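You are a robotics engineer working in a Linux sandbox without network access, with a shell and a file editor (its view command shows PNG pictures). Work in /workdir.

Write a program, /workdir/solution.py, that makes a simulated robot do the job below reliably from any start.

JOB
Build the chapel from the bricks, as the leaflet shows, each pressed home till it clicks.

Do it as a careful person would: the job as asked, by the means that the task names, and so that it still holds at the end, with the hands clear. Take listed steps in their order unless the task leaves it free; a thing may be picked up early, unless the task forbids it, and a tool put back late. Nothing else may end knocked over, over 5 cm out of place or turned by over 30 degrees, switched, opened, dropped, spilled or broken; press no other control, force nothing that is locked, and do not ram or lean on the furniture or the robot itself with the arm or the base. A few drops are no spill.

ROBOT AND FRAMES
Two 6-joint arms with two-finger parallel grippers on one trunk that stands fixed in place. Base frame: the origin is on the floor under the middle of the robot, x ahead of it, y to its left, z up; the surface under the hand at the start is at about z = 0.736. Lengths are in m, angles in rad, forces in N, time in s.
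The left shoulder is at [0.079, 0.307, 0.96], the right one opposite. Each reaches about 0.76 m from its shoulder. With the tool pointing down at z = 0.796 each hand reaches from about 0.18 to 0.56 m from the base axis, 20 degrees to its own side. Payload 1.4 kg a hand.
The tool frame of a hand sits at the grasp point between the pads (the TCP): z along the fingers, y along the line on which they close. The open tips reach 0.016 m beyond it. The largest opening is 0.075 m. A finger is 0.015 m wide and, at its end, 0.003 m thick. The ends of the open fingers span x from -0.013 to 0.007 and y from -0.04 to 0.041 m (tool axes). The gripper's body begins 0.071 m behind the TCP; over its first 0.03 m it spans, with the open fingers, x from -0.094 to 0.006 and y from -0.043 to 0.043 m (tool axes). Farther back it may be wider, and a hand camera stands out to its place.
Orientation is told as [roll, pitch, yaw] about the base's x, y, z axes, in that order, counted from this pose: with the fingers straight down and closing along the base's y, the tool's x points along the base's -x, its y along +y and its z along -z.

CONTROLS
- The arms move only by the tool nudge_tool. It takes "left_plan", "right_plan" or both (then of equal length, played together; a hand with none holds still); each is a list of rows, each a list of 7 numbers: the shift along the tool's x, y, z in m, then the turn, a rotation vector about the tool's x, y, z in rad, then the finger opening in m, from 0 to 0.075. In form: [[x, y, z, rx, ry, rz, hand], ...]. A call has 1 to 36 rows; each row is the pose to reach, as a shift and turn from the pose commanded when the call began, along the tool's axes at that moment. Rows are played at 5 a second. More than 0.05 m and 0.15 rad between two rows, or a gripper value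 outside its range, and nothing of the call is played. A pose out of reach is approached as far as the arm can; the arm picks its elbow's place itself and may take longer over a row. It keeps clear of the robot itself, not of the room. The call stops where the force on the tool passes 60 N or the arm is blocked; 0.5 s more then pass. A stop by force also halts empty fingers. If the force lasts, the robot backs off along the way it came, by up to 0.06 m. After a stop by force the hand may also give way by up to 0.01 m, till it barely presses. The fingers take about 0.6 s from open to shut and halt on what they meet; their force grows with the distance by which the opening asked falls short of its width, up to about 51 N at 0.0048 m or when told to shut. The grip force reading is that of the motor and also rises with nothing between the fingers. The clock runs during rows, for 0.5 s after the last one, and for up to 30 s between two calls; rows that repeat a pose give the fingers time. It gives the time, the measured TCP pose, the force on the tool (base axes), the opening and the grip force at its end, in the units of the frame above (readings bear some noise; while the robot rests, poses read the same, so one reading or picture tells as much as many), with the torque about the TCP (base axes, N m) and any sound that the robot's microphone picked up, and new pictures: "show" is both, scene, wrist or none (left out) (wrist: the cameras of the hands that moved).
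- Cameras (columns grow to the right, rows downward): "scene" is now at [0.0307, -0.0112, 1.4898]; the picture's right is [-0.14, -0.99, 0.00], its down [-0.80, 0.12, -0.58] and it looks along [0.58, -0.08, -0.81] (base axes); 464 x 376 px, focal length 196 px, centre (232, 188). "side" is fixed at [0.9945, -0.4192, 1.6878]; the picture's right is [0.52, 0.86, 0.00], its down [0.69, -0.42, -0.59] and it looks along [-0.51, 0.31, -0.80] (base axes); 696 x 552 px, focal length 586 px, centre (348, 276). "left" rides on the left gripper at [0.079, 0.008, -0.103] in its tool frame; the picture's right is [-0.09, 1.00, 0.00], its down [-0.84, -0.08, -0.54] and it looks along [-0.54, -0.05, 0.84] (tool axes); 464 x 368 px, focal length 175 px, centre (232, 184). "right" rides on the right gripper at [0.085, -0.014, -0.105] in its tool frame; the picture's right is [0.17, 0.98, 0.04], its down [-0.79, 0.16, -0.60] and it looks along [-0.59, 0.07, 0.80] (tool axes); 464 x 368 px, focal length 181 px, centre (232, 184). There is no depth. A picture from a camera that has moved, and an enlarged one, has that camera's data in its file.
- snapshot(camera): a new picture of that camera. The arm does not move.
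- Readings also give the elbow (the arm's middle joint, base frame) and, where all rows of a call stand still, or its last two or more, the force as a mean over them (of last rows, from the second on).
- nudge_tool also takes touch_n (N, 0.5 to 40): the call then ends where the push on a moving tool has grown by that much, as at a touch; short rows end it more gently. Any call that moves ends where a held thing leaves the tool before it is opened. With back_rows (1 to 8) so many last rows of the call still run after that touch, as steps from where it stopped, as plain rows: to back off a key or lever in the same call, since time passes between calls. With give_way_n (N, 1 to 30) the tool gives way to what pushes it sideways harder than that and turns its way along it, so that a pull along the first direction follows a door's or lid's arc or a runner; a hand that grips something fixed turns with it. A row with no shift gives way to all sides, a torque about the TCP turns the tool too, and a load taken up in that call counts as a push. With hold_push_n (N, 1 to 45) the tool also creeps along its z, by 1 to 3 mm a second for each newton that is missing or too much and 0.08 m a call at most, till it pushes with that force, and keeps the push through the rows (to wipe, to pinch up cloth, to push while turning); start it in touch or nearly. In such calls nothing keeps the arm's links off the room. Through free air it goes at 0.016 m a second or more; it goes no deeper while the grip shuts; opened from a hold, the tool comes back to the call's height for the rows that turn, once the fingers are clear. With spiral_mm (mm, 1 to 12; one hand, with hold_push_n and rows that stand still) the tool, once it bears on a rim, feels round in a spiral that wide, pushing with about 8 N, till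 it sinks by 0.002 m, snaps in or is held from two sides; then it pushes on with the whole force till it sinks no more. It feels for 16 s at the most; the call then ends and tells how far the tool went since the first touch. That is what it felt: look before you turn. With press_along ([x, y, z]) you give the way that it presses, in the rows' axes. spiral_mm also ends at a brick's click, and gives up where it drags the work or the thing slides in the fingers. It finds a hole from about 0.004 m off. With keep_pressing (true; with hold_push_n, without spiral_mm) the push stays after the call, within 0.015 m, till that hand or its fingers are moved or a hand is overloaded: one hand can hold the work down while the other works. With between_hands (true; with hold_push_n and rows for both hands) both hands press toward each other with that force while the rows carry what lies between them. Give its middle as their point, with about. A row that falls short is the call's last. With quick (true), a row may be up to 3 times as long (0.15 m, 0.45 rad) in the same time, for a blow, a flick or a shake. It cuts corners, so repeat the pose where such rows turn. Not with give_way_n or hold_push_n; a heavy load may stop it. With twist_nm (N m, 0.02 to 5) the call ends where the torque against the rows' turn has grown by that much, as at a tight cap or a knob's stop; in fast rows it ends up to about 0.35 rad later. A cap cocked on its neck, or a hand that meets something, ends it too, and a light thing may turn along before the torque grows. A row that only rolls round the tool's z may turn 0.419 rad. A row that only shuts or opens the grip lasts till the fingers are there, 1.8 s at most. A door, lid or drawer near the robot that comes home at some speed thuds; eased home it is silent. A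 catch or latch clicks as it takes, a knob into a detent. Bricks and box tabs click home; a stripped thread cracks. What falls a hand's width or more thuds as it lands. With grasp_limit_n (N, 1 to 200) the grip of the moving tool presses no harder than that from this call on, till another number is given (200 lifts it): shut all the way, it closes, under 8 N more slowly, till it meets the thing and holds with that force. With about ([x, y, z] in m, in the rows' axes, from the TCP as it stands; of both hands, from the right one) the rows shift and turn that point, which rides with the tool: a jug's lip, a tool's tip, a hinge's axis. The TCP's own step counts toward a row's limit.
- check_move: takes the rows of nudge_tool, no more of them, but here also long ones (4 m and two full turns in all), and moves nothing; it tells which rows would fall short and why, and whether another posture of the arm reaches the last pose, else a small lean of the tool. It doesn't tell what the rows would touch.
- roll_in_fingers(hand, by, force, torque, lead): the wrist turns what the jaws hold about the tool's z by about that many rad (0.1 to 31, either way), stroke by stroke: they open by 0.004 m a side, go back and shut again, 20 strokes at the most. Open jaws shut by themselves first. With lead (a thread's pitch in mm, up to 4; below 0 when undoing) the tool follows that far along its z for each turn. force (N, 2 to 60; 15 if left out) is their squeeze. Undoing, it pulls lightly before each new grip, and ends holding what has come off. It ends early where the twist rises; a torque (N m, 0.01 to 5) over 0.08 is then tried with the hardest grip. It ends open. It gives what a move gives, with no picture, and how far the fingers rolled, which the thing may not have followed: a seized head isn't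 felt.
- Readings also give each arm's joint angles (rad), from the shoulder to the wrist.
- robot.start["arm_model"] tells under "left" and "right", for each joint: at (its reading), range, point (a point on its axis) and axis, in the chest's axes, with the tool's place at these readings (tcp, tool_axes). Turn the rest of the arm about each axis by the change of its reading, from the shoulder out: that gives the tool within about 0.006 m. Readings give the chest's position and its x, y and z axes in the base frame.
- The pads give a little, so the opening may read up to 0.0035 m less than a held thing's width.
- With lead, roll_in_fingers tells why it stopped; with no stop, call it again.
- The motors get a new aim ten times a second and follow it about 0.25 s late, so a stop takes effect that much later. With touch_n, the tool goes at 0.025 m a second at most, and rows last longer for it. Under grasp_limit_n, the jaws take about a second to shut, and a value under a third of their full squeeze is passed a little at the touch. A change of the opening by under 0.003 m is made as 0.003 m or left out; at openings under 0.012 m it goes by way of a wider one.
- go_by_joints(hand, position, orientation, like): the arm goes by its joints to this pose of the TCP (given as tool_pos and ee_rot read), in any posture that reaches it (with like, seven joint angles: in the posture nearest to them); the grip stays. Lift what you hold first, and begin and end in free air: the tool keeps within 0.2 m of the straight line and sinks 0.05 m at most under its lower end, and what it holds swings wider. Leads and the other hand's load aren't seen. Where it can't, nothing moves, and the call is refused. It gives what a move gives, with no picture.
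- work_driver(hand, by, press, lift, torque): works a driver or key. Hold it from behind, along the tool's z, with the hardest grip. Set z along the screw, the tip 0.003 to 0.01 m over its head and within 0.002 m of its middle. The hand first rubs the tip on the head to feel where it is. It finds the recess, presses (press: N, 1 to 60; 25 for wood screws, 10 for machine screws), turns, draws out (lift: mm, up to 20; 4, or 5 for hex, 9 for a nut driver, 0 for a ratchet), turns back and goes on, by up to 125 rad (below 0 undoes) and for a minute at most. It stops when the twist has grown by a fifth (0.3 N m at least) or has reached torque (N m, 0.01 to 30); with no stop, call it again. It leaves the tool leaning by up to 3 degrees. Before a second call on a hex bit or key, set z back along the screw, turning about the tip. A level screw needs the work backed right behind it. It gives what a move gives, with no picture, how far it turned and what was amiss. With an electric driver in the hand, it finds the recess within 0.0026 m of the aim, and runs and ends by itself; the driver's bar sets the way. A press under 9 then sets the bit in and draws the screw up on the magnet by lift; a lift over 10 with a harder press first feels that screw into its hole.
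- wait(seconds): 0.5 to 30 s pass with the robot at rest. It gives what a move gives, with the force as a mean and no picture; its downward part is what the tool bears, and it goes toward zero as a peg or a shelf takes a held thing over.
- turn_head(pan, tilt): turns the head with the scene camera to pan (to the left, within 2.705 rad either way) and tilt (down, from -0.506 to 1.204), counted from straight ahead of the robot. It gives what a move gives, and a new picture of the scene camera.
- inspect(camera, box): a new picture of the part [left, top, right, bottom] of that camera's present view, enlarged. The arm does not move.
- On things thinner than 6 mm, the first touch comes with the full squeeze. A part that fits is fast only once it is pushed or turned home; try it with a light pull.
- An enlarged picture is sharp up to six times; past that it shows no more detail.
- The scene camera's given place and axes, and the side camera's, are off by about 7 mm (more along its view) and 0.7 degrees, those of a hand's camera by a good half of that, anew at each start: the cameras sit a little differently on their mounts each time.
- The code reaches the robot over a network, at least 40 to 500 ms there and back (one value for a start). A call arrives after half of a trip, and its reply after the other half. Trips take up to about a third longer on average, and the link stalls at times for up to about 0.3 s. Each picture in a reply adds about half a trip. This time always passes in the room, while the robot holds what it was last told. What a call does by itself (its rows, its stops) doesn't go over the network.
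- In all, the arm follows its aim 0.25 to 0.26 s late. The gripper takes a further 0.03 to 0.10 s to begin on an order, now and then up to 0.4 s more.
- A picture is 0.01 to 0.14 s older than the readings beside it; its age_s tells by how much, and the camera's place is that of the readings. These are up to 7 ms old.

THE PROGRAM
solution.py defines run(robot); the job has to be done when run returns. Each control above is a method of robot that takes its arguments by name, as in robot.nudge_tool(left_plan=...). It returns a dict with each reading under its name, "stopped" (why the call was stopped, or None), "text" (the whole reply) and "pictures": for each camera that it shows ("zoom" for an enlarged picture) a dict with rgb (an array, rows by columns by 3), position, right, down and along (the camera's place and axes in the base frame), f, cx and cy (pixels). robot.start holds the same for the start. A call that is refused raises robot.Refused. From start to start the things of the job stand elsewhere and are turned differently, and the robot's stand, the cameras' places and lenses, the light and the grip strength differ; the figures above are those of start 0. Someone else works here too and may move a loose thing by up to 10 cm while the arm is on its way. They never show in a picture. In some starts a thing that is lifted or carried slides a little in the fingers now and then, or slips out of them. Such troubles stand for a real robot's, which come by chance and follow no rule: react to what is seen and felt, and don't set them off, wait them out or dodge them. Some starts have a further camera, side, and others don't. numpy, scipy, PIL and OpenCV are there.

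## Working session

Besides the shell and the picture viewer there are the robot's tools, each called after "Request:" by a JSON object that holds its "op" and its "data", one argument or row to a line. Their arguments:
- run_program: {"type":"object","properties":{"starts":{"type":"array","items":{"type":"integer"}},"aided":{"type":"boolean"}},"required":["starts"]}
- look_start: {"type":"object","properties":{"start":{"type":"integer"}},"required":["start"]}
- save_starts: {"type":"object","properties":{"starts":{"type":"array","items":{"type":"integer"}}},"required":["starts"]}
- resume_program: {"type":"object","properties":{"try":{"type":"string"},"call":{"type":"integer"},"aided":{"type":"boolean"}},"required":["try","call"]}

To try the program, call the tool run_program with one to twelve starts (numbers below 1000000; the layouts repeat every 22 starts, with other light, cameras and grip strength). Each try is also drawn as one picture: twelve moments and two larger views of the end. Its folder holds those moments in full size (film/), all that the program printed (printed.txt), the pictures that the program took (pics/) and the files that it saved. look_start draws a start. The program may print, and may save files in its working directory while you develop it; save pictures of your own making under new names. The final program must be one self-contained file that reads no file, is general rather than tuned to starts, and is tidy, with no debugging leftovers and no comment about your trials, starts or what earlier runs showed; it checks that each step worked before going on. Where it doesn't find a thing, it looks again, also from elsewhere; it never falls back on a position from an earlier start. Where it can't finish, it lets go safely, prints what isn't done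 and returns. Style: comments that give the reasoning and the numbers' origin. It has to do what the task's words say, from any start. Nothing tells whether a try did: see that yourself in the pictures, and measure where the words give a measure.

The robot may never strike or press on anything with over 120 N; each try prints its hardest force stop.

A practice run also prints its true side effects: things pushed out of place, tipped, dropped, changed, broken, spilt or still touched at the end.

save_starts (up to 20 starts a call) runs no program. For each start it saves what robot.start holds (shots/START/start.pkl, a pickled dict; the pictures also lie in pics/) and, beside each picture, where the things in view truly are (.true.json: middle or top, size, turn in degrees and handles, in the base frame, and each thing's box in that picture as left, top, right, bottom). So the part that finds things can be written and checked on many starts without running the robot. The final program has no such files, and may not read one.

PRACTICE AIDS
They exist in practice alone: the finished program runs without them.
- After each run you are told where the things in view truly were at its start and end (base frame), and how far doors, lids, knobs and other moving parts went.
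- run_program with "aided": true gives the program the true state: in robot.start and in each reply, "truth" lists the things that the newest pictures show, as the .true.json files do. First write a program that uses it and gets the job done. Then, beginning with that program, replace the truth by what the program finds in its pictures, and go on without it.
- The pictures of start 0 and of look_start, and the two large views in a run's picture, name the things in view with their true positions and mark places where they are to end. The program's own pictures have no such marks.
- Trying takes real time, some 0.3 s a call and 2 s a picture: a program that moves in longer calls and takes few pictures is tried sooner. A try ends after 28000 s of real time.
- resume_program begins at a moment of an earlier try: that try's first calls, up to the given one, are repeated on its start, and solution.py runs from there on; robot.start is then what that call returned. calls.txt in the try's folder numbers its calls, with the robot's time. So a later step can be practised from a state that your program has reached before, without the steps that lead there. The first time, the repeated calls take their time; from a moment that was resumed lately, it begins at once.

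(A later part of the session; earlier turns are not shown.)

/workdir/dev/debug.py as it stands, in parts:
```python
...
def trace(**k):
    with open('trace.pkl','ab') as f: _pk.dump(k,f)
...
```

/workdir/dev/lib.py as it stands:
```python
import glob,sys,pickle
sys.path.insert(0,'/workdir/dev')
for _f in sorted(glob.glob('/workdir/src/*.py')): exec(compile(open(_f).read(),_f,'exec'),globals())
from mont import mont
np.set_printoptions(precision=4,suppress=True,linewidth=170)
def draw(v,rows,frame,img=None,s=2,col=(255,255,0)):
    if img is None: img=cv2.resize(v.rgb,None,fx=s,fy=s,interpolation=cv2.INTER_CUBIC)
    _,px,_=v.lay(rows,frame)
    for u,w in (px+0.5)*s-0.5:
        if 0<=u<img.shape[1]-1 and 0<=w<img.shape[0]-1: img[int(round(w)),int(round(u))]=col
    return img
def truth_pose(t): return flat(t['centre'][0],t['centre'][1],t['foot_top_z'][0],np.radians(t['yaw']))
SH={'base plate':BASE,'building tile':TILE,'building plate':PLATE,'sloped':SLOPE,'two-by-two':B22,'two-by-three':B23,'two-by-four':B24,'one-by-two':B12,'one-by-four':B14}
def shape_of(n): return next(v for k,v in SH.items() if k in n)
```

View /workdir/tmp/a.png

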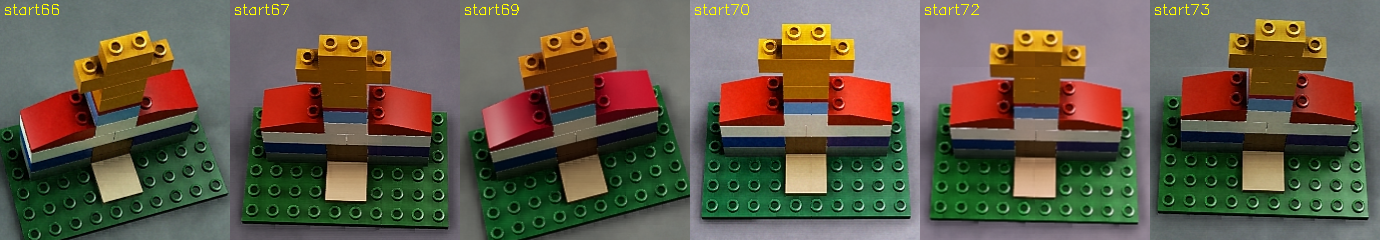

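```bash
cd /workdir && cat > dev/seg.sh <<'E'
awk -v a=$2 -v b=$3 '{n=substr($1,2,3)+0} n>=a&&n<=b' /workdir/runs/$1/trace.txt | grep "${4:-peck\|press\|heard\|top\|BUILT\|relax\|lift\|slide\|MISH\|TEXT}" | sed 's/  */ /g;s/\[ /[/g;s/ q .*moved \[[^]]*\]//;s/\(\.[0-9]\)[0-9]/\1/g' | cut -c1-${5:-110}; echo
E
sh dev/seg.sh 036_start66 238 243; sh dev/seg.sh 036_start66 316 352; sh dev/seg.sh 036_start69 139 158
```

```text
[238] press 52 [0.1 0.1 0.2 -0.1 -0.0 -0.2] [0.0 0.1 0.3] 0.4 [-2.0, -2.3, 53.1] 1
[239] relaxed [0.2 0.1 0.2 -0.1 0.0 -0.2] [0.1 0.1 0.3]
[240] lift test [-2.5 -1.5 10.9 -0.2 0.1 0.1]
[240] heard 'pop'
[241] lift test [-2.4 -0.9 1.6 0.2 -0.6 0.2]

[316] press 44 [-0.4 -0. 4.2 0.2 -1.4 -0.4] [0.2 -0.0 3.7] 3.9 [0.0, 0.8, 45.7] 1
[317] press 52 [-0.4 0.0 4.3 0.3 -1.4 -0.4] [0.2 -0.0 3.8] 4.0 [0.8, 0.3, 55.5] 1
[319] MISHAP the chapel is not where it was seen
[319] TEXT nudge_tool left hand out of reach, approached as far as the arm can: row 1 (row 1: the arm can't ta
[319] MISHAP the left arm stopped short: None
[327] peck 0 123456 [-2.1 2.1 4.8 0.0 -0.0 -0.0] [-1.8 2.0 4.6 ] 
[328] peck 1 1234 [-1. -2.2 5.3 0.1 -0.5 -0.5] [-0.4 -2.2 4.8] 
[329] peck 2 1234 [-1.2 -0.5 5.2 0.1 -0.3 -0.3] [-0.7 -0.5 4.7] 
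[330] peck 3 1234 [0.5 -0.4 0.4 0. -0.0 -0.5] [1.0 -0.5 -0.0] 
[330] heard 'click'
[331] press 15 [0.2 -0.2 0.6 0.1 -0.0 -0.3] [0.7 -0.3 0.1] 0.9 [-0.8, 1.1, 15.1] 1
[332] press 24 [0.1 -0.3 0.7 0.2 -0.1 -0.4] [0.6 -0.3 0.2] 0.8 [-1.2, -0.1, 26.3] 1
[333] press 34 [0.2 -0.3 0.5 0.2 -0.3 -0.4] [0.7 -0.3 -0.0] 0.7 [-0.5, 1.9, 35.2] 1
[334] press 44 [0.0 -0.2 0.5 0.2 -0.3 -0.3] [0.5 -0.3 0.0] 0.5 [0.8, 0.1, 48.8] 1
[335] press 52 [-0.2 -0.2 0.8 0.2 -0.3 -0.3] [0.3 -0.2 0.3] 0.6 [0.6, 0.2, 54.5] 1
[336] relaxed [0.6 -0.3 0.1 0.3 -0.3 -0.5] [1.1 -0.4 -0.3]
[337] lift test [-2.9 -0.7 5.9 -0.1 0.6 -0.2]
[337] heard 'pop'
[338] peck 4 1234 [-1.3 0.1 1.6 -0.5 0.9 -0.3] [-0.8 0.0 1.0] 
[339] press 15 [-0.8 -0. 1.6 -0.3 0.9 -0.5] [-0.2 -0.0 1.0] 0.8 [0.5, 0.8, 19.8] 2
[340] press 24 [-0.9 0.0 1.4 -0.3 0.8 -0.4] [-0.4 -0.0 0.9] 0.5 [0.5, 0.9, 27.5] 2
[341] press 34 [-0.7 -0.0 1.4 -0.2 0.7 -0.4] [-0.2 -0.1 0.9] 0.7 [-0.9, 1.2, 34.9] 2
[342] press 44 [-0.6 -0.0 1.0 -0.2 0.8 -0.4 ] [-0.1 -0.1 0.5] 0.4 [-1.9, 3.6, 43.1] 2
[342] TEXT nudge_tool stopped in row 3 (left hand): the arm was blocked; the commanded pose is now the measure
[343] press 52 [-0.7 0. 1.4 -0.2 0.7 -0.4] [-0.1 -0.0 0.9] 0.8 [-0.3, 0.6, 6.0] 2
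[344] relaxed [-0.9 -0.0 1.4 -0.2 0.7 -0.4] [-0.4 -0.0 0.8]
[345] lift test [-1.6 -0.4 6. -0.3 0.7 -0.1]
[346] lift test [-7.3 -0.5 -1.1 -0. 1.5 -0. ]
[347] lift test [-9.6 -0.8 -1.2 0.2 -1. -0.1]
[350] top 8 [-0.3, -1.4, 12.1] 2 [0.1 -1.5 19.8]
[351] top 20 [0.1, 1.1, 21.2] 2 [-0.3 -3.7 16.5]
[352] heard 'click'
[352] top 32 [-0.4, -0.2, 33.2] 1 [-4.9 -4.8 8.9]

[139] press 44 [-0.0 -0.2 3.2 0.1 0.1 -0.1] [-0.0 -0.2 3.2] 3.2 [-2.1, 3.1, 44.5] 1
[139] heard 'click'
[140] press 52 [3.4 -0.2 -2.6 0.1 0.1 -0.2] [3.4 -0.2 -2.6] 0.3 [0.9, 0.5, 50.5] True
[141] relaxed [3.4 -0.2 -2.6 0.0 0.1 -0.2] [3.4 -0.2 -2.6]
[142] lift test [-2.1 -2.3 9.6 -0.4 0.7 -0.1]
[142] heard 'pop'
[143] lift test [-2.4 -1.9 0.9 0.1 0. -0. ]
[146] top 8 [1.0, -0.2, 8.8] 2 [-1.6 -1.1 20.1]
[147] heard 'click'
[147] top 20 [0.5, 0.6, 21.9] 1 [-4.1 -2.6 17.6]
[148] top 32 [0.8, -1.4, 31.6] 1 [-7.6 -5.9 12.2]
[149] top 43 [0.8, -0.4, 43.0] 1 [-8.9 -7.7 10.7 ]
[150] top 52 [1.6, 0.2, 50.2] 1 [-9.7 -8.4 9.7]
[151] BUILT 5 brown 2x2 brick t 708.5 due 1
[156] peck 0 123456 [6.4 -3.2 3.9 0.0 -0.4 -0.1] [7.1 -3.3 4.6 ] 
[157] peck 1 12346 [3.4 2.3 4.0 0.3 -0.5 0.2] [4.0 2.2 4.6] 
[158] peck 2 1234 [-1.1 0.0 2.3 0.1 -0.3 -0.1] [-0.5 -0.0 2.9] 
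```

```bash
cd /workdir && sh dev/seg.sh 036_start67 94 103; sh dev/seg.sh 036_start69 266 296 | grep -v "top [234]"; sh dev/seg.sh 036_start70 352 358;  sh dev/seg.sh 036_start66 310 319 . 150; python3 dev/show.py 0.7 036_start66:313,317,318,319
```

```text
[094] peck 1 1234 [0.8 2.8 4.0 0.6 -0.0 -0.3] [0.2 2.7 4.6 ] 
[095] peck 2 1234 [0.7 0.1 0.7 0.5 -0.1 0.1] [0.0 0.0 1.3] 
[095] heard 'click'
[096] press 15 [0.6 0.1 -0.2 0.4 -0.2 0.1] [0.0 0.0 0.3] 0.3 [0.9, 1.6, 17.7] 0
[097] relaxed [0.6 0.1 -0.2 0.4 -0.2 0.1] [0.0 0.0 0.3]
[097] heard 'pop'
[098] lift test [0.3 -0.2 1.5 -0.2 0. -0.1]
[101] top 8 [1.2, 1.1, 9.0] 1 [1.8 -1.9 20.1]
[102] heard 'click'
[102] top 20 [2.2, 0.2, 20.6] 0 [3.9 -3.3 17.1]
[103] BUILT 3 grey 2x3 brick t 504.2 due 0

[266] peck 4 234 [-0.9 0.8 5.1 0.2 0.1 -0.1] [-0.2 0.8 4.6 ] 
[267] peck 5 1234 [-0.7 0.8 5.0 0.2 0.1 -0.1] [-0.0 0.8 4.4] 
[268] peck 6 234 [0.0 -0.0 0.9 0.2 0.1 -0.1] [0.7 0.0 0.3] 
[269] press 15 [0.0 0.0 0.8 0.2 0.1 -0.1] [0.7 0.0 0.3 ] 0.9 [0.6, -1.2, 17.2] 1
[270] press 24 [-0.0 -0.0 0.8 0.2 0.1 -0.1] [0.5 0.0 0.3 ] 0.8 [0.8, -0.9, 26.2] 1
[271] press 34 [-0.0 0. 0.7 0.2 0.1 -0.1] [0.5 0.0 0.1] 0.6 [0.3, -1.6, 33.6] 1
[272] press 44 [-0.2 0.0 0.5 0.1 0.2 -0.1] [0.4 0.0 -0.0] 0.3 [-0.4, 0.3, 44.3] 1
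[273] press 52 [-0.2 -0.0 0.4 0.2 0.2 -0.1] [0.4 0.0 -0.1] 0.1 [-1.5, -0.4, 48.9] 1
[274] relaxed [-0.2 -0.0 0.4 0.2 0.2 -0.0] [0.4 0.0 -0.1]
[275] lift test [-6.5 4.7 5.8 1. 1.1 -0.2]
[275] heard 'pop'
[276] peck 7 1234 [0.4 -0.2 0.2 0.7 1.3 0.1] [1.0 -0.2 -0.3] 
[277] press 15 [-0. -0.8 1.3 2.4 1.4 0.1] [0.6 -0.8 0.7] 1.2 [-1.4, -0.5, 19.4] 2
[278] press 24 [-0.0 -0.9 1.3 2.4 1.4 0.1] [0.6 -0.8 0.7] 1.2 [0.5, -0.6, 25.3] 2
[279] relaxed [0.0 -0.8 1.3 2.4 1.4 0.1] [0.6 -0.8 0.7]
[280] lift test [-2.4 1.5 8.1 0.5 0.7 -0. ]
[281] lift test [-2.3 1.2 2.5 -0.3 0.2 -0. ]
[285] heard 'click'
[285] top 8 [1.2, -0.2, 7.8] 1 [0.5 -3.2 18.3]
[289] top 52 [1.3, 0.7, 52.7] 1 [-2.3 -14.9 3.9]
[290] BUILT 13 light blue 2x2 brick t 1222.2 due 1
[295] peck 0 123456 [-2.7 4.1 4.1 0.3 0.1 -0.1] [-3.3 4.1 4.6 ] 
[296] peck 1 234 [-0.3 0.5 4.0 0.2 0.0 -0.1] [-0.9 0.5 4.5] 

[352] press 44 [-0.5 0.1 1.2 -0.3 0.2 -0.1] [0.3 0.0 0.4] 0.7 [-2.6, 3.2, 42.9] 1
[353] press 52 [-0.5 0.1 1.3 -0.3 0.2 -0.2] [0.2 0. 0.5 ] 0.7 [-1.7, 2.1, 48.9] 1
[354] relaxed [-0.2 0.2 1.1 -0.5 0.3 -0.1] [0.6 0.1 0.3]
[355] lift test [-0.5 0.3 10.4 -0.2 0.2 0.2]
[355] heard 'pop, click'
[356] lift test [-2.7 -1.1 1. 0.1 -0.2 0. ]

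[310] peck 1 1234 [-1.1 -1.5 5.1 -0.3 -0.3 -0.4] [-0.5 -1.6 4.6 ] 
[311] peck 2 1234 [-1.8 -0.4 4.8 -0.0 -0.5 -0.5] [-1.2 -0.4 4.2] 
[312] peck 3 234 [-0.7 0.0 4.8 -0.0 -0.8 -0.5 ] [-0.1 0.0 4.2] 
[313] press 15 [-0.4 0.0 4.2 0.1 -1.2 -0.5 ] [0.2 -0.0 3.7 ] 3.9 [0.8, -0.9, 20.2] 1
[314] press 24 [-0.3 -0.0 4.2 0.3 -1.3 -0.5] [0.2 -0.0 3.6] 3.8 [0.5, -1.3, 27.7] 1
[315] press 34 [-0.3 0.0 4.3 0.2 -1.3 -0.4] [0.2 -0.0 3.7] 4.0 [-0.1, -0.3, 35.4] 1
[316] press 44 [-0.4 -0. 4.2 0.2 -1.4 -0.4] [0.2 -0.0 3.7] 3.9 [0.0, 0.8, 45.7] 1
[317] press 52 [-0.4 0.0 4.3 0.3 -1.4 -0.4] [0.2 -0.0 3.8] 4.0 [0.8, 0.3, 55.5] 1
[318] trouble the chapel is not where it was seen
[318] crept 0.8
[319] MISHAP the chapel is not where it was seen
[319] TEXT nudge_tool left hand out of reach, approached as far as the arm can: row 1 (row 1: the arm can't take that pose from this posture; short by
[319] MISHAP the left arm stopped short: None
```

View /workdir/tmp/a.png

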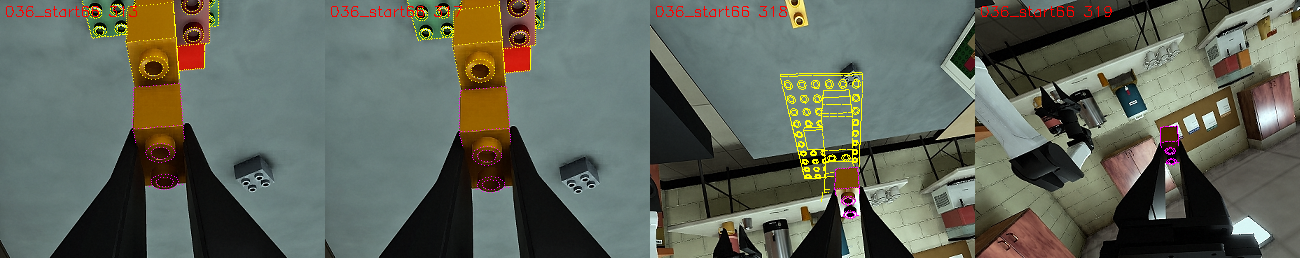

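```bash
cd /workdir && wc -l src/*.py && cat src/d_arm.py
```

```text
   267 src/a_geom.py
   192 src/b_view.py
   467 src/c_survey.py
   331 src/d_arm.py
   451 src/e_room.py
   305 src/f_hand.py
   262 src/g_fit.py
   298 src/h_build.py
  2573 total


# ---------------------------------------------------------------- the arms

# The links as robot.start["arm_model"] gives them. Both arms are counted here with the right one's signs.
SIDES = {'left': 1, 'right': -1}
SHOULDER, SHOULDER_OUT = np.array([0.06, 0.3, 0.96]), 0.02
UPPER_ARM, FOREARM, WRIST_LINK = 0.264, np.array([-0.06, 0, 0.245]), 0.074
WRIST_TO_TCP = np.array([0.044, 0, 0.1663])
JOINT_LOW = np.array([-2.58, -1.54, 0.3, -1.536, 0.035, -2.06])   # the elbow is straight at 0.24
JOINT_HIGH = np.array([2.58, 2.06, 3.05, 1.536, 3.107, 2.06])
FINGERS_DOWN = np.diag([-1.0, 1.0, -1.0])
# Leaning the hand by this much puts the grasp point under the wrist, so a press does not bend the wrist.
UPRIGHT = np.arctan2(WRIST_TO_TCP[0], WRIST_TO_TCP[2])
WIDEST = 0.075


def chain(side, joints):
    """The tool's pose at these joint angles, and each joint's axis as a point and a direction."""
    turn, shoulder, elbow, pitch, sway, roll = joints
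    links = (((SHOULDER[0], side * SHOULDER[1], SHOULDER[2]), (0, 0, 1), turn),
             ((SHOULDER_OUT, 0, 0), (0, 1, 0), shoulder),
             ((0, 0, UPPER_ARM), (0, 1, 0), elbow),
             (FOREARM, (0, 1, 0), pitch - np.pi),
             ((0, 0, -WRIST_LINK), (-1, 0, 0), sway - np.pi / 2),
             ((0, 0, 0), (0, 0, -1), roll))
    frame, axes = np.eye(4), []
    for place, axis, angle in links:
        frame = frame @ pose(place, np.multiply(axis, angle))
        axes.append((frame[:3, 3], frame[:3, :3] @ axis))
    return frame @ pose(turn=FINGERS_DOWN) @ pose(WRIST_TO_TCP), axes


def solve(side, tool):
    """The joint angles for a tool pose, and how much farther the arm could stretch (below 0: too far)."""
    wrist = apply(tool, -WRIST_TO_TCP) - SHOULDER * (1, side, 1)
    turn = np.arctan2(wrist[1], wrist[0])
    hand = flat(0, 0, 0, -turn)[:3, :3] @ tool[:3, :3] @ FINGERS_DOWN
    pitch = np.arctan2(hand[0, 2], hand[2, 2])
    out = np.hypot(wrist[0], wrist[1]) - SHOULDER_OUT + WRIST_LINK * np.sin(pitch)
    up = wrist[2] + WRIST_LINK * np.cos(pitch)
    fore = norm(FOREARM)
    bend = np.arccos(np.clip((out ** 2 + up ** 2 - UPPER_ARM ** 2 - fore ** 2) / (2 * UPPER_ARM * fore), -1, 1))
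    shoulder = np.arctan2(out, up) - np.arctan2(fore * np.sin(bend), UPPER_ARM + fore * np.cos(bend))
    elbow = bend - np.arctan2(FOREARM[0], FOREARM[2])
    joints = (turn, shoulder, elbow, pitch - shoulder - elbow + np.pi,
              np.pi / 2 + np.arcsin(np.clip(hand[1, 2], -1, 1)), -np.arctan2(hand[1, 0], hand[1, 1]))
    return np.array(joints), UPPER_ARM + fore - np.hypot(out, up)


def jacobian(axes, point):
    """How a point that rides with the tool shifts and turns, per joint."""
    return np.array([np.concatenate([np.cross(axis, point - at), axis]) for at, axis in axes]).T


# A finger's outline as the hand's camera shows it, in tool axes with y counted from the pad: from the
# root of the slanted far edge round the tip to the root of the straight near edge.
FINGER_OUTLINE = np.array([(-35.8, 0, -30), (-16.6, 0, 1.6), (-1.6, 0, 17.6), (5.5, 1.7, 16), (6, 2.8, 14.5),
                           (5.9, 7.6, -12.2), (6, 12.8, -25)]) / 1000
FINGER_BODY = np.array([(0, 0, 16), (6, 0, 16), (6, 3, 16), (0, 3, 16), (-16.6, 0, 1.6), (-54, 0, -60),
                        (6, 0, -60), (6, 27, -60), (-54, 27, -60)]) / 1000
FINGERS = {side: Solid(FINGER_BODY * (1, side, 1)) for side in (-1, 1)}
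TIP = np.array([0.003, 0, 0.016])   # midway between the fingers' very ends


def finger_edges(opening):
    """Edge samples of both fingers' outlines; the fingers are darker than anything behind them."""
    rows = []
    for side in (-1, 1):
        corners = (FINGER_OUTLINE + (0, opening / 2, 0)) * (1, side, 1)
        for a, b in zip(corners, corners[1:]):
            count = max(3, int(norm(b - a) / 0.001))
            rows += [(*(a + (b - a) * (k + 0.5) / count), *(b - a) / norm(b - a), -side, 1) for k in range(count)]
    return np.array(rows)


class Arm:
    """One arm: where its tool truly is, what its camera sees, and moves that allow for the joints' friction."""

    # Friction keeps each joint this far (rad) behind its aim, by the way it runs; refined from the readings.
    USUAL_LAGS = {-1: np.array([8, 32, 19, 18, 17, 15]) / 1000, 1: np.array([8, 26, 18, 18, 17, 15]) / 1000}
    # A joint has to run at least this far for its lag to be the same every time.
    RUN_UP = np.array([0.012, 0.025, 0.025, 0.025, 0.025, 0.025])
    LIFTING = np.array([0, 1, 1, 1, 0, 0], bool)   # the joints that move the tool straight up and down
    STIFFNESS = np.array([80.0, 80.0, 80.0, 10.0, 10.0, 10.0])   # N m per rad

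    def __init__(self, robot, name, room):
        self.robot, self.name, self.side, self.room = robot, name, SIDES[name], room
        self.forget()
        self.lags = {way: lags.copy() for way, lags in self.USUAL_LAGS.items()}
        self.aim = None            # the joint angles last commanded; None after a call that ended early
        self.opening = WIDEST
        self.note(robot.start)
        self.lens = robot.start['pictures'][name]
        self.mount = self.told_mount = inverse(chain(self.side, self.joints)[0]) @ View(self.lens).frame
        self.knows_fingers = False

    def forget(self):
        self.error = np.zeros(9)   # the six joints' zero errors and the shoulder's shift
        self.sightings = []

    def listen(self, reply):
        """A brick clicks as it goes home and pops as it comes loose."""
        heard = reply.get('heard') or ''
        if heard: log('    heard', repr(heard))  #D
        self.room.clicks_due = max(self.room.clicks_due + heard.count('pop') - heard.count('click'), 0)
        return reply

    def note(self, reply):
        self.reply = self.listen(reply)
        turn = Rotation.from_euler('xyz', reply[self.name + '_ee_rot']).as_matrix() @ FINGERS_DOWN
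        self.joints = solve(self.side, pose(reply[self.name + '_tool_pos'], turn))[0]
        self.width = reply[self.name + '_width']
        if reply.get('stopped'):   # that resets the aims of both arms
            for arm in self.room.arms:
                arm.aim = None
        return reply

    def tool_at(self, joints):
        return shifted(chain(self.side, joints + self.error[:6])[0], self.error[6:])

    @property
    def tool(self):
        return self.tool_at(self.joints)

    @property
    def camera(self):
        return self.tool @ self.mount

    def joints_for(self, tool):
        return solve(self.side, shifted(tool, -self.error[6:]))[0] - self.error[:6]

    def radius(self, points):
        """How far points are from the upright axis that the arm turns about."""
        return norm(points[..., :2] - SHOULDER[:2] * (1, self.side) - self.error[6:8])

    def outward(self, points):
        away = (points - SHOULDER * (1, self.side, 1) - self.error[6:]) * (1, 1, 0)
        return away / norm(away)[..., None]

    def reaches(self, tool, spare=0.004):
        """Whether the pose is in reach, with room in every joint for the lag and the run-up."""
        joints, slack = solve(self.side, shifted(tool, -self.error[6:]))
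        joints = joints - self.error[:6]
        return slack > spare and (joints > JOINT_LOW + 0.08).all() and (joints < JOINT_HIGH - 0.08).all()

    def joints_near(self, tool, inward=0.0):
        """Joint angles for a pose, drawn toward the arm's axis by inward or as far as it takes to reach it."""
        for _ in range(20):
            joints, slack = solve(self.side, shifted(tool, -self.error[6:] - inward * self.outward(tool[:3, 3])))
            if slack > 0.002:
                break
            inward += 0.0025 - slack
        return np.clip(joints - self.error[:6], JOINT_LOW + 0.05, JOINT_HIGH - 0.05)

    # ------------------------------------------------------------ seeing

    def look(self, point, reach):
        """An enlarged picture that shows at least reach on every side of a point in the room."""
        lens, point = self.lens, apply(inverse(self.camera), point)
        size = np.array(lens['rgb'].shape[1::-1], float)
        depth = max(point[2], 0.03)
        half = size / 2 * np.clip(reach / depth * lens['f'] / (size[1] / 2), 1 / 5.5, 1)
        middle = np.clip(lens['f'] * point[:2] / depth + (lens['cx'], lens['cy']), half, size - half)
        box = np.concatenate([middle - half, middle + half]).tolist()
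        for _ in range(3):   # after a fast move the arm creeps on for a while, and a picture is older than its pose
            view = View(self.listen(self.robot.inspect(camera=self.name, box=box))['pictures']['zoom'])
            crept = norm(view.frame[:3, 3] - (chain(self.side, self.joints)[0] @ self.told_mount)[:3, 3])
            if crept > .0008: log('    crept', crept * 1000)  #D
            self.joints = solve(self.side, view.frame @ inverse(self.told_mount))[0]
            if crept < 0.002:
                break
        return view

    def blinds(self, opening=None):
        """The fingers as things that hide others, in the camera's frame."""
        half = (self.width if opening is None else opening) / 2
        return [(FINGERS[side], inverse(self.mount) @ pose((0, side * half, 0)), 0.001) for side in (-1, 1)]

    def find_own_fingers(self):
        """Fits the open fingers' outline, which tells how the camera truly sits on its bracket."""
        view, rows = self.look(self.tool[:3, 3], 0.046), finger_edges(self.width)
        told, tries = inverse(self.told_mount), []
        for lift in (-0.006, 0, 0.006):
            frame = shifted(told, lift * told[:3, 3] / norm(told[:3, 3]))
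            scores = view.slide(rows, frame, 30, 2)
            shift = np.array(np.unravel_index(scores.argmax(), scores.shape))[::-1] - 30
            frame = shifted(frame, np.append(shift * 2 * frame[2, 3] / view.f, 0))
            frame = view.refine(rows, frame, [0.004] * 3 + [0.007] * 3, prior=told)
            tries.append((view.quality(rows, frame), frame))
        quality, frame = max(tries, key=lambda attempt: attempt[0])
        if quality > 0.75:
            self.mount = inverse(frame)
        return quality > 0.75

    def learn(self, seen, known, doubt):
        """Refits the arm's errors to one more sighting: a pose in the camera's frame that is known in the room.

        doubt holds the uncertainty of the known pose: three shifts and three turns, in the room's axes.
        """
        self.sightings.append((self.joints, self.mount @ seen, known, np.array(doubt)))
        usual = np.array([0.02, 0.025, 0.025, 0.04, 0.04, 0.05, 0.02, 0.02, 0.015])
        for _ in range(3):
            matrix, vector = np.diag(usual ** -2), -self.error / usual ** 2
            for joints, relative, truth, spread in self.sightings[-60:]:
                tool, axes = chain(self.side, joints + self.error[:6])
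                placed = tool @ relative
                miss = np.concatenate([truth[:3, 3] - placed[:3, 3] - self.error[6:], turn_of(truth @ inverse(placed))])
                rates = np.hstack([jacobian(axes, placed[:3, 3]), np.eye(6, 3)])
                weight = spread ** -2 / (1 + (miss / spread / 4) ** 2)
                matrix, vector = matrix + rates.T @ (rates * weight[:, None]), vector + rates.T @ (weight * miss)
            self.error = self.error + np.linalg.solve(matrix, vector)

    # ------------------------------------------------------------ moving

    def jump(self, joints):
        """Commands an absolute pose, after which the aim is known again."""
        tool = chain(self.side, joints)[0]
        angles = Rotation.from_matrix(tool[:3, :3] @ FINGERS_DOWN).as_euler('xyz')
        self.note(self.robot.go_by_joints(hand=self.name, position=tool[:3, 3].tolist(), orientation=angles.tolist()))
        self.aim = None if self.reply['stopped'] else np.array(joints, float)

    def present_aim(self):
        if self.aim is None:
            with suppress(self.robot.Refused):
                self.jump(self.joints)
        self.aim = self.joints if self.aim is None else self.aim
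        return self.aim

    def play(self, path, opening=None):
        """Commands a path of joint angles, one row each or more where a step is too long for a row."""
        if opening is not None:
            self.opening = float(np.clip(opening, 0, WIDEST))
        steps = [(self.present_aim(), chain(self.side, self.aim)[0])]
        for joints in np.clip(path, JOINT_LOW, JOINT_HIGH):
            start, count = steps[-1][0], 1
            while True:
                between = [start + (joints - start) * (k + 1) / count for k in range(count)]
                frames = [steps[-1][1]] + [chain(self.side, angles)[0] for angles in between]
                moves = [inverse(a) @ b for a, b in zip(frames, frames[1:])]
                excess = max(max(norm(move[:3, 3]) / 0.047, norm(turn_of(move)) / 0.13) for move in moves)
                if excess <= 1:
                    break
                count = max(count + 1, int(count * excess))
            steps += zip(between, frames[1:])
        while len(steps) > 1:
            rows, back = [], inverse(steps[0][1])
            for _, frame in steps[1:37]:
                turn = turn_of(back @ frame)
                if norm(turn) > 1.6:   # beyond this, rotation vectors differ by more than the turns between them
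                    break
                rows.append([*(back @ frame)[:3, 3].tolist(), *turn.tolist(), self.opening])
            steps = steps[len(rows):]
            self.note(self.robot.nudge_tool(**{self.name + '_plan': rows}))
            self.aim = steps[0][0]
            if self.reply['stopped'] or 'out of reach' in self.reply['text']:
                self.aim = None
                break
        return self.reply

    def lag(self, way):
        return way * np.where(way > 0, self.lags[1], self.lags[-1])

    def descent(self, landing, back, ways=1, moving=True):
        """Aims that lift the tool and bring it down to the joint angles landing from the offset back.

        Each joint ends by running steadily one way, so it trails its aim by the same angle each time, which
        is added to the aims. That repeats to within a millimetre, where small corrections in place would
        stick and jump. The sideways joints take their run-up first, in the directions ways; those that
        are not in moving keep their aims in the middle of their play, so friction holds them.
        Also returns each joint's run.
        """
        drop = (landing - self.joints_near(shifted(self.tool_at(landing), back))) * self.LIFTING
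        across = ways * self.RUN_UP * (moving & ~self.LIFTING)
        drop_lag, across_lag = self.lag(np.sign(drop)), self.lag(np.sign(across))
        raised = landing - drop + self.lag(-np.sign(drop))
        aims = [np.where(self.LIFTING, raised, self.joints)] * 2
        if across.any():
            aims += [raised - across + self.lag(-np.sign(across))] * 2
            aims += [raised - across * share + across_lag for share in (0.6, 0.3)]
        aims += [landing - drop * share + drop_lag - across * rest + across_lag
                 for share, rest in ((1, 0.1), (0.75, 0), (0.5, 0), (0.25, 0))]
        return aims, drop + across

    def ease_onto(self, tool):
        """Comes down to a pose in free air, and learns the lags from where the joints stop."""
        landing = self.joints_near(tool)
        aims, run = self.descent(landing, UP * 0.016)
        way = np.sign(run)
        self.play(aims + [landing - run * self.LIFTING * share + self.lag(way) for share in (0.1, 0, 0)])
        if self.aim is not None:
            trailing = (self.aim - self.joints) * way
            trace(kind='lag', arm=self.name, joints=self.joints, trailing=trailing, run=run, lag=self.lag(way) * way, tool=self.tool)  #D
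            for sign, lags in self.lags.items():
                # A joint that is far off its usual lag has been held up by something else than friction.
                telling = (run * sign > 0.01) & (np.abs(trailing / self.USUAL_LAGS[sign] - 1) < 0.6)
                lags += 0.3 * (trailing - lags) * telling

    def sink(self, by):
        """Goes on down after ease_onto. No joint turns round, so the lags stay as they are."""
        drop = (self.joints_near(shifted(self.tool, -UP * by)) - self.joints) * self.LIFTING
        self.play([self.aim + drop * share for share in (0.3, 0.6, 0.85, 1, 1)])

    def follow(self, path, opening=None, pace=1.0):
        """Runs straight, in joint angles, to each point of path, with every running joint's aim leading by its lag.

        The row that takes up the slack before each leg also keeps the trailing arm from cutting the corner.
        pace is the most that a joint turns in a row.
        """
        aims, start = [], self.joints
        for end in path:
            lead = self.lag(np.sign(end - start) * (np.abs(end - start) > 0.003))
            if lead.any():
                aims += list(np.linspace(start, end, 2 + int(np.abs(end - start).max() / pace)) + lead)
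                start = end
        return self.play(aims + aims[-1:] * 2 or [start], opening)

    def glide(self, tool, opening=None):
        """Goes gently and straight to a pose nearby."""
        return self.follow([self.joints_near(tool)], opening, 0.05)

    def pushing(self, force, point, joints):
        """How far the joints' aims have to lead for the hand to push with force at a point in the room."""
        axes = chain(self.side, joints + self.error[:6])[1]
        return jacobian(axes, point - self.error[6:])[:3].T @ force / self.STIFFNESS

    def grip(self, opening):
        self.play([self.present_aim()] * 3, opening)

    def wait(self, seconds=0.5):
        return self.note(self.robot.wait(seconds=seconds))
```

```bash
cd /workdir && cat src/f_hand.py
```

```text
# ---------------------------------------------------------------- taking and setting down

class Mishap(Exception):
    """Something is not as planned. The builder then looks at the table again and plans anew."""


class Impasse(Mishap):
    """No move is left to try."""


class Hand(Arm):
    """An arm with what it holds, and its moves about the room."""

    def __init__(self, robot, name, room):
        super().__init__(robot, name, room)
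        self.piece = self.grasp = None
        self.held = None       # the held piece's pose in the camera's frame
        self.measured = None   # that pose, and how well it fitted, when it was last measured in full
        self.failed = []       # the tool's poses in grasps that have gone wrong lately
        # Out to the side, where the arm hides nothing from the head and is out of the other one's way.
        self.home = hand_pose((0.13, self.side * 0.62, 0.99), self.side * 1.35, 0.3)

    def parts_of(self, piece):
        return chapel_parts(self.room.built) if piece is self.room.plate else [(piece.shape, np.eye(4))]

    def check(self):
        """Raises if the last call ended early or the fingers have lost their piece."""
        if self.piece and self.width < self.grasp.width - 0.007:
            piece, self.piece = self.piece, None
            piece.lost = True
            raise Mishap(f'the {piece.name} slipped out of the {self.name} hand')
        if self.aim is None:
            raise Mishap(f'the {self.name} arm stopped short: {self.reply["stopped"]}')

    def travel(self, goal, opening=None):
        hand = hand_balls(self, max(self.width, opening or 0))
        if self.piece:
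            points = np.vstack([underside(self.piece.shape), np.pad(self.piece.shape.corners, ((0, 0), (0, 1)))])
            hand = np.vstack([hand, carried(self.mount @ self.held, points)])
        route = find_route(self, goal, hand, self.room.boxes([self.piece]))
        if route is None:
            raise Mishap(f'the {self.name} arm finds no clear way')
        self.follow(route, opening)
        self.check()

    def is_parked(self):
        return norm(self.tool[:3, 3] - self.home[:3, 3]) < 0.07

    def park(self):
        if not self.is_parked():
            self.travel(self.home)

    def rise(self, by=LOOK_HEIGHT):
        self.glide(shifted(self.tool, UP * by))

    def get_bearings(self):
        """Learns the arm's errors from two looks at the base plate, with the hand well above the table."""
        plate, parts = self.room.plate.frame, chapel_parts(self.room.built)
        outward = self.outward(plate[:3, 3])
        for swing in (0, -0.5 * self.side):
            heading = np.arctan2(outward[1], outward[0]) + swing
            tools = (hand_pose(plate[:3, 3] + UP * 0.13 - outward * back, heading, lean)
                     for back in (0.06, 0.03, 0, 0.1, 0.14, 0.18, 0.22, 0.26, 0.3, 0.34) for lean in (UPRIGHT, 0))
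            tool = next((tool for tool in tools if self.radius(tool[:3, 3]) < 0.46 and fits(self, tool, WIDEST, self.room.boxes(), 0.02)), None)
            if tool is None:
                continue
            self.travel(tool, WIDEST)
            self.wait()
            if not self.knows_fingers:
                self.knows_fingers = self.find_own_fingers()
            view = self.look(plate[:3, 3], 0.09 + 0.12 * norm(plate[:3, 3] - self.camera[:3, 3]))
            seen, quality = locate_widely(view, parts, inverse(self.camera) @ plate, self.blinds())
            log('bearings', self.name, self.knows_fingers, quality, six(inverse(plate) @ self.camera @ seen)); shot(view, 'cal', (parts, seen, self.blinds()))  #D
            if quality > 0.7:
                self.learn(seen, plate, (0.004, 0.004, 0.002, 0.006, 0.006, 0.01))
        if not (self.sightings and self.knows_fingers):
            raise Mishap(f'the {self.name} camera does not make out the base plate and the fingers')

    def scenery(self, without=None):
        """The known things on the table, as (solid, pose in the camera's frame, colour)."""
        room, back = self.room, inverse(self.camera)
        pieces = [piece for piece in room.loose + [room.plate] if piece not in (self.piece, without)]
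        built = CHAPEL[:room.built] if room.plate in pieces else ()
        return ([(piece.shape, back @ piece.frame, piece.colour) for piece in pieces]
                + [(shape, back @ room.plate.frame @ slot, colour) for shape, colour, slot in built])

    def search(self, point, swing, sorts):
        """Looks at a point, heading outward but for swing. Lists what it sees of these sorts, as (quality, piece)."""
        heading, boxes, finds = np.arctan2(*self.outward(point)[1::-1]) + swing, self.room.boxes(), []
        tools = (hand_pose(apply(flat(*point, heading), (-back, 0, up)), heading, lean)
                 for back in (0, 0.04, 0.08, 0.12, 0.16, -0.04) for up in (0.08, 0.12, 0.16) for lean in (0, UPRIGHT))
        for tool in islice((tool for tool in tools if fits(self, tool, WIDEST, boxes, 0.025)), 1):
            self.travel(tool, WIDEST)
            view = self.look(point, 0.12)
            keep(dict(view=dict(view.__dict__), camera=self.camera, sorts=[(k.name, c) for k, c in sorts], known=[(s.name, f, c) for s, f, c in self.scenery()] + [(1 if s is FINGERS[1] else -1, f, None) for s, f, _ in self.blinds()]), 'seek')  #D
            for kind, colour in sorts:
                seen = find_strayed(view, self.camera, TABLE, kind, colour, self.scenery(), self.blinds())
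                log('  search', self.name, swing, colour, kind.name, seen and (seen.quality, seen.worth, six(inverse(self.room.plate.frame) @ seen.frame)))  #D
                if seen:
                    finds.append((seen.quality, strayed_piece(kind, colour, seen.frame)))
        return finds

    def sight(self, piece, radius, learn=False):
        """Finds a piece within radius of where it is thought to be."""
        view = self.look(apply(piece.frame, piece.shape.middle), piece.shape.radius + radius + 0.012)
        parts, guess, tipping = self.parts_of(piece), inverse(self.camera) @ piece.frame, 0.06 if piece.perched else 0.02
        eye, spread, blinds = inverse(guess)[:3, 3], (0.008, 0.008, 0.004, tipping, tipping, 0.1), self.blinds()
        if piece in self.room.loose:
            blinds += [(solid, frame, -0.003) for solid, frame, _ in self.scenery(piece) if solid.top > 0.012]
        if radius > 0.008:
            seen, quality = (locate_on_studs if piece is self.room.plate else locate)(
                view, parts, guess, radius, spread, blinds=blinds, turns=(-0.1, 0, 0.1), lifts=(-0.006, 0, 0.006))
        elif eye[2] > 0.5 * norm(eye):
            seen, quality = locate(view, parts, guess, radius, spread, blinds=blinds, keep=2)
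        else:   # seen flatter than 30 degrees, a piece shows too little of its top to tell its distance
            seen, quality = track(view, parts, guess, radius, blinds)
        log('  sight', piece.name, quality, six(inverse(piece.frame) @ self.camera @ seen)); shot(view, 'sight', (parts, seen, blinds))  #D
        # The less a match agrees with what was expected, the better it has to be.
        near = norm(np.cross(seen[:3, 3], guess[:3, 3])) < 0.004 * norm(eye)
        if quality < (0.85 if tilt_of(inverse(guess) @ seen) > 0.15 else 0.5 if radius <= 0.008 else 0.62 if near else 0.68):
            piece.lost = True
            raise Mishap(f'the {piece.name} is not where it was seen')
        if learn and piece.surveyed:
            self.learn(seen, piece.frame, (0.004, 0.004, 0.002, 0.015, 0.015, 0.04))
        piece.perched = piece.perched or tilt_of(self.camera @ seen) > 0.15 and piece in self.room.loose
        piece.frame, piece.surveyed = self.camera @ seen if piece.perched else levelled(self.camera @ seen), False

    def look_at_held(self):
        return self.look(apply(self.camera @ self.held, self.piece.shape.middle), self.piece.shape.radius + 0.015)

    def measure_held(self, view):
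        """Measures how the piece sits in the fingers. It can only slide in the pads' plane and turn in it."""
        pads, blinds = inverse(self.mount) @ pose(TIP / 2), self.blinds()
        own = inverse(pads) @ self.held
        parts = [(shape, own @ frame) for shape, frame in self.parts_of(self.piece)]

        def support(fit):
            return view.support(seen_edges(parts, fit[0], 0.0012, blinds), fit[0])

        best = locate(view, parts, pads, 0.003, (0.002, 0.002, 0.002, 0.003, 0.006, 0.003), blinds=blinds, keep=1)
        if best[1] < 0.8:
            turns = (-0.06, 0, 0.06) if self.piece is self.room.plate else (0,)   # round studs can roll between the pads
            slid = max((locate(view, parts, pads @ pose(turn=(0, tip, 0)), 0.008, (0.005, 0.002, 0.005, 0.003, 0.1, 0.003),
                               turns, blinds=blinds) for tip in np.linspace(-0.36, 0.36, 7)), key=support)
            if slid[1] > best[1] + 0.05 and support(slid) > support(best):
                best = slid
        log('  held', best[1], six(inverse(pads) @ best[0])); shot(view, 'held', (parts, best[0], blinds))  #D
        if best[1] < 0.55:
            raise Mishap(f'the {self.piece.name} is not seen in the fingers')
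        self.held = best[0] @ own
        self.measured = self.held, best[1]

    def has_slid(self, view, blinds=()):
        """Follows the piece's outline, which is steadier than measuring anew, and tells if that is not enough."""
        self.held, quality = track(view, self.parts_of(self.piece), self.held, 0.0016, self.blinds() + list(blinds))
        self.qh = quality  #D
        return norm((self.held - self.measured[0])[:3, 3]) > 0.0007 or quality < 0.75 * self.measured[1]

    def see_held(self):
        view = self.look_at_held()
        if self.has_slid(view):
            log('  SLID', self.qh, self.measured[1], six(inverse(self.measured[0]) @ self.held))  #D
            self.held = self.measured[0]
            self.measure_held(view)

    def settle_on(self, piece, hand, lengthwise, sideways):
        """Comes to the pose hand, given in the piece's frame, to within these bounds.

        It tries 7 mm higher up, which is clear of any studs, and only then goes on down.
        """
        trim = UP * 0.007
        for attempt in range(10):
            self.ease_onto(shifted(piece.frame @ hand, trim))
            self.check()
            self.sight(piece, 0.006)
            miss = apply(self.tool, TIP) - apply(piece.frame @ hand, TIP)
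            trim = trim - (miss - UP * 0.007) * max(0.6 / (attempt + 1), 0.3)
            across = miss @ self.tool[:3, 1]
            along = norm((miss - across * self.tool[:3, 1])[:2])
            log('  miss', along * 1000, across * 1000, miss[2] * 1000)  #D
            if along < lengthwise and abs(across) < sideways and miss[2] > 0:
                self.sink(miss[2])
                return self.check()
        raise Mishap(f'the {self.name} hand does not settle on the {piece.name}')

    def take(self, piece, grasp):
        """Picks a piece up. False if a close look shows that it has to be held some other way."""
        log('take', self.name, piece.name, piece.frame[:2, 3] * 1000, 'lean', np.degrees(grasp.lean), 't', self.reply['t'])  #D
        lengthwise = (0.0015 if piece.shape in (BASE, TILE) else 0.002 if piece.shape not in RESTS else
                      0.003 if grasp.lean == UPRIGHT else 0.005)
        try:
            self.travel(shifted(piece.frame @ grasp.hand, UP * LOOK_HEIGHT), grasp.opening)
            self.sight(piece, 0.02, learn=True)
            if not can_take(self, piece.frame, grasp, self.room.boxes([piece])):
                return False
            self.settle_on(piece, grasp.hand, lengthwise, 0.2 * (grasp.opening - grasp.width) + 0.0005)
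        except Mishap:
            self.failed.append(piece.frame @ grasp.hand)
            raise
        off = inverse(self.tool) @ piece.frame @ grasp.hand
        self.grip(0)
        self.piece, self.grasp = piece, grasp
        # Shutting squares the piece up between the pads.
        self.held = inverse(self.mount) @ pose(off[:3, 3] * (1, 0, 1), turn_of(off) * (0, 1, 0)) @ inverse(grasp.hand)
        self.measured = self.held, 1
        log('  width', self.width * 1000, six(off))  #D
        self.check()
        self.rise()
        self.check()
        self.measure_held(self.look_at_held())
        if grasp.turned:
            piece.shape, self.grasp = grasp.turned
            self.held = self.held @ grasp.hand @ inverse(self.grasp.hand)
            self.measured = self.held, self.measured[1]
        return True

    def rake(self, piece, hand, stroke):
        """Draws a piece over the table with the shut fingertips on its top; the pads grip better than the table."""
        log('rake', self.name, piece.name, piece.frame[:2, 3] * 1000, stroke * 1000, 't', self.reply['t'])  #D
        self.travel(shifted(piece.frame @ hand, UP * 0.025), 0)
        self.sight(piece, 0.02, learn=True)
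        tool, path = self.tool_at(self.joints_near(piece.frame @ hand)), []
        for share in np.linspace(0, 1, 5):
            joints = self.joints_near(shifted(tool, stroke * share))
            # 2.5 N is more than the joints' friction can take away at full stretch.
            path.append(joints + self.pushing(-2.5 * UP, apply(tool, TIP) + stroke * share, joints))
        self.follow([self.joints_near(shifted(tool, UP * 0.012)), self.joints_for(tool)] + path[:1], pace=0.03)
        shot(self.look(apply(self.tool, TIP), .05), 'rake'); log('  touch', apply(inverse(piece.frame) @ self.tool, TIP) * 1000, apply(hand, TIP) * 1000)  #D
        self.follow(path, pace=0.05)
        shot(self.look(apply(self.tool, TIP), .05), 'rake')  #D
        piece.frame = shifted(piece.frame, (self.tool[:3, 3] - tool[:3, 3]) * (1, 1, 0))
        self.rise(0.03)
        self.check()
        self.sight(piece, 0.02)

    def bear_down(self, point, forces):
        """Presses straight down at a point with these forces, one a row. The big joints' friction is added."""
        leads = [self.pushing(-force * UP, point, self.joints) for force in forces]
        self.play([self.joints + lead + self.lag(np.sign(lead)) * (0, 1, 1, 0, 0, 0) for lead in leads])

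    def ease_off(self, point, force):
        self.bear_down(point, np.multiply((0.6, 0.3, 0.05, 0), force) if self.aim is not None else (0,))

    def press_on_top(self, piece, grasp):
        """Presses on a built piece with the shut fingertips, till no click is due. They pass on no twist."""
        point = piece.shape.crown
        hand = shifted(grasp.hand, point - apply(grasp.hand, TIP))
        self.travel(shifted(piece.frame @ hand, UP * 0.025))
        self.grip(0)
        self.sight(piece, 0.008)
        self.settle_on(piece, hand, 0.002, 0.0015)
        for force in (8, 20, 32, 43, PRESS_LIMIT):
            self.bear_down(apply(piece.frame, point), (force - 7, force - 3, force, force))
            log('  top', force, self.reply[self.name + '_wrist_force'], self.room.clicks_due, apply(inverse(piece.frame) @ self.tool, TIP) * 1000); shot(self.look(apply(self.tool, TIP), .05), 'top')  #D
            if not self.room.clicks_due or self.aim is None:
                break
        self.ease_off(apply(piece.frame, point), force)
        self.rise()

    def bringing(self, frame):
        """The tool's pose that brings the held piece to frame."""
        return frame @ inverse(self.mount @ self.held)

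    def release(self, opening):
        self.piece = None
        self.play([self.joints] * 3, opening)
        self.rise()
        self.check()

    def clutter(self, frame):
        """The length of sharp edges, but for those of known things, where the held piece is to come down."""
        shape, back = self.piece.shape, inverse(self.camera)
        view = self.look(frame[:3, 3], shape.radius + 0.02)
        scale = view.f / apply(back, frame[:3, 3])[2]
        spot = grown(silhouettes(view, [(shape, back @ frame)]), round(0.004 * scale))
        hidden = silhouettes(view, self.scenery() + self.blinds() + [(part, self.held @ slot) for part, slot in self.parts_of(self.piece)])
        fine, coarse = (np.hypot(*view.slopes(blur)).max(axis=2) for blur in (0.8, 2.5))
        steep = (fine > 0.25) & (fine > 0.7 * coarse)   # a shadow's soft edge reads higher the more it is blurred
        shot(view, 'spot', ([(shape, np.eye(4))], back @ frame, []))  #D
        return (steep & spot & ~grown(hidden, round(0.006 * scale))).sum() / 3 / scale   # such an edge is 3 pixels wide

    def let_down(self):
        """Sets the held piece on a free spot without looking."""
        frame = self.room.spot_for(self)
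        if frame is not None:
            self.travel(self.bringing(shifted(frame, UP * LOOK_HEIGHT)))
            self.glide(self.bringing(frame))
            self.release(self.grasp.opening)

    def set_down(self, frame, just_surveyed=False):
        piece = self.piece
        log('set down', piece.name, frame[:2, 3] * 1000)  #D
        self.travel(self.bringing(shifted(frame, UP * LOOK_HEIGHT)))
        with suppress(Mishap):   # a piece that sits oddly in the fingers has to be put down all the same
            self.see_held()
        if not just_surveyed and self.clutter(frame) > 0.03:
            raise Mishap(f'something lies where the {piece.name} was to be set down')
        # Aiming 4 mm low makes sure that the piece stands before it is let go; the soft arm then presses with some 2 N.
        self.glide(self.bringing(shifted(frame, -UP * 0.004)))
        self.check()
        piece.frame, piece.perched = levelled(self.camera @ self.held), False
        self.release(self.grasp.opening)
        self.sight(piece, 0.01)
```

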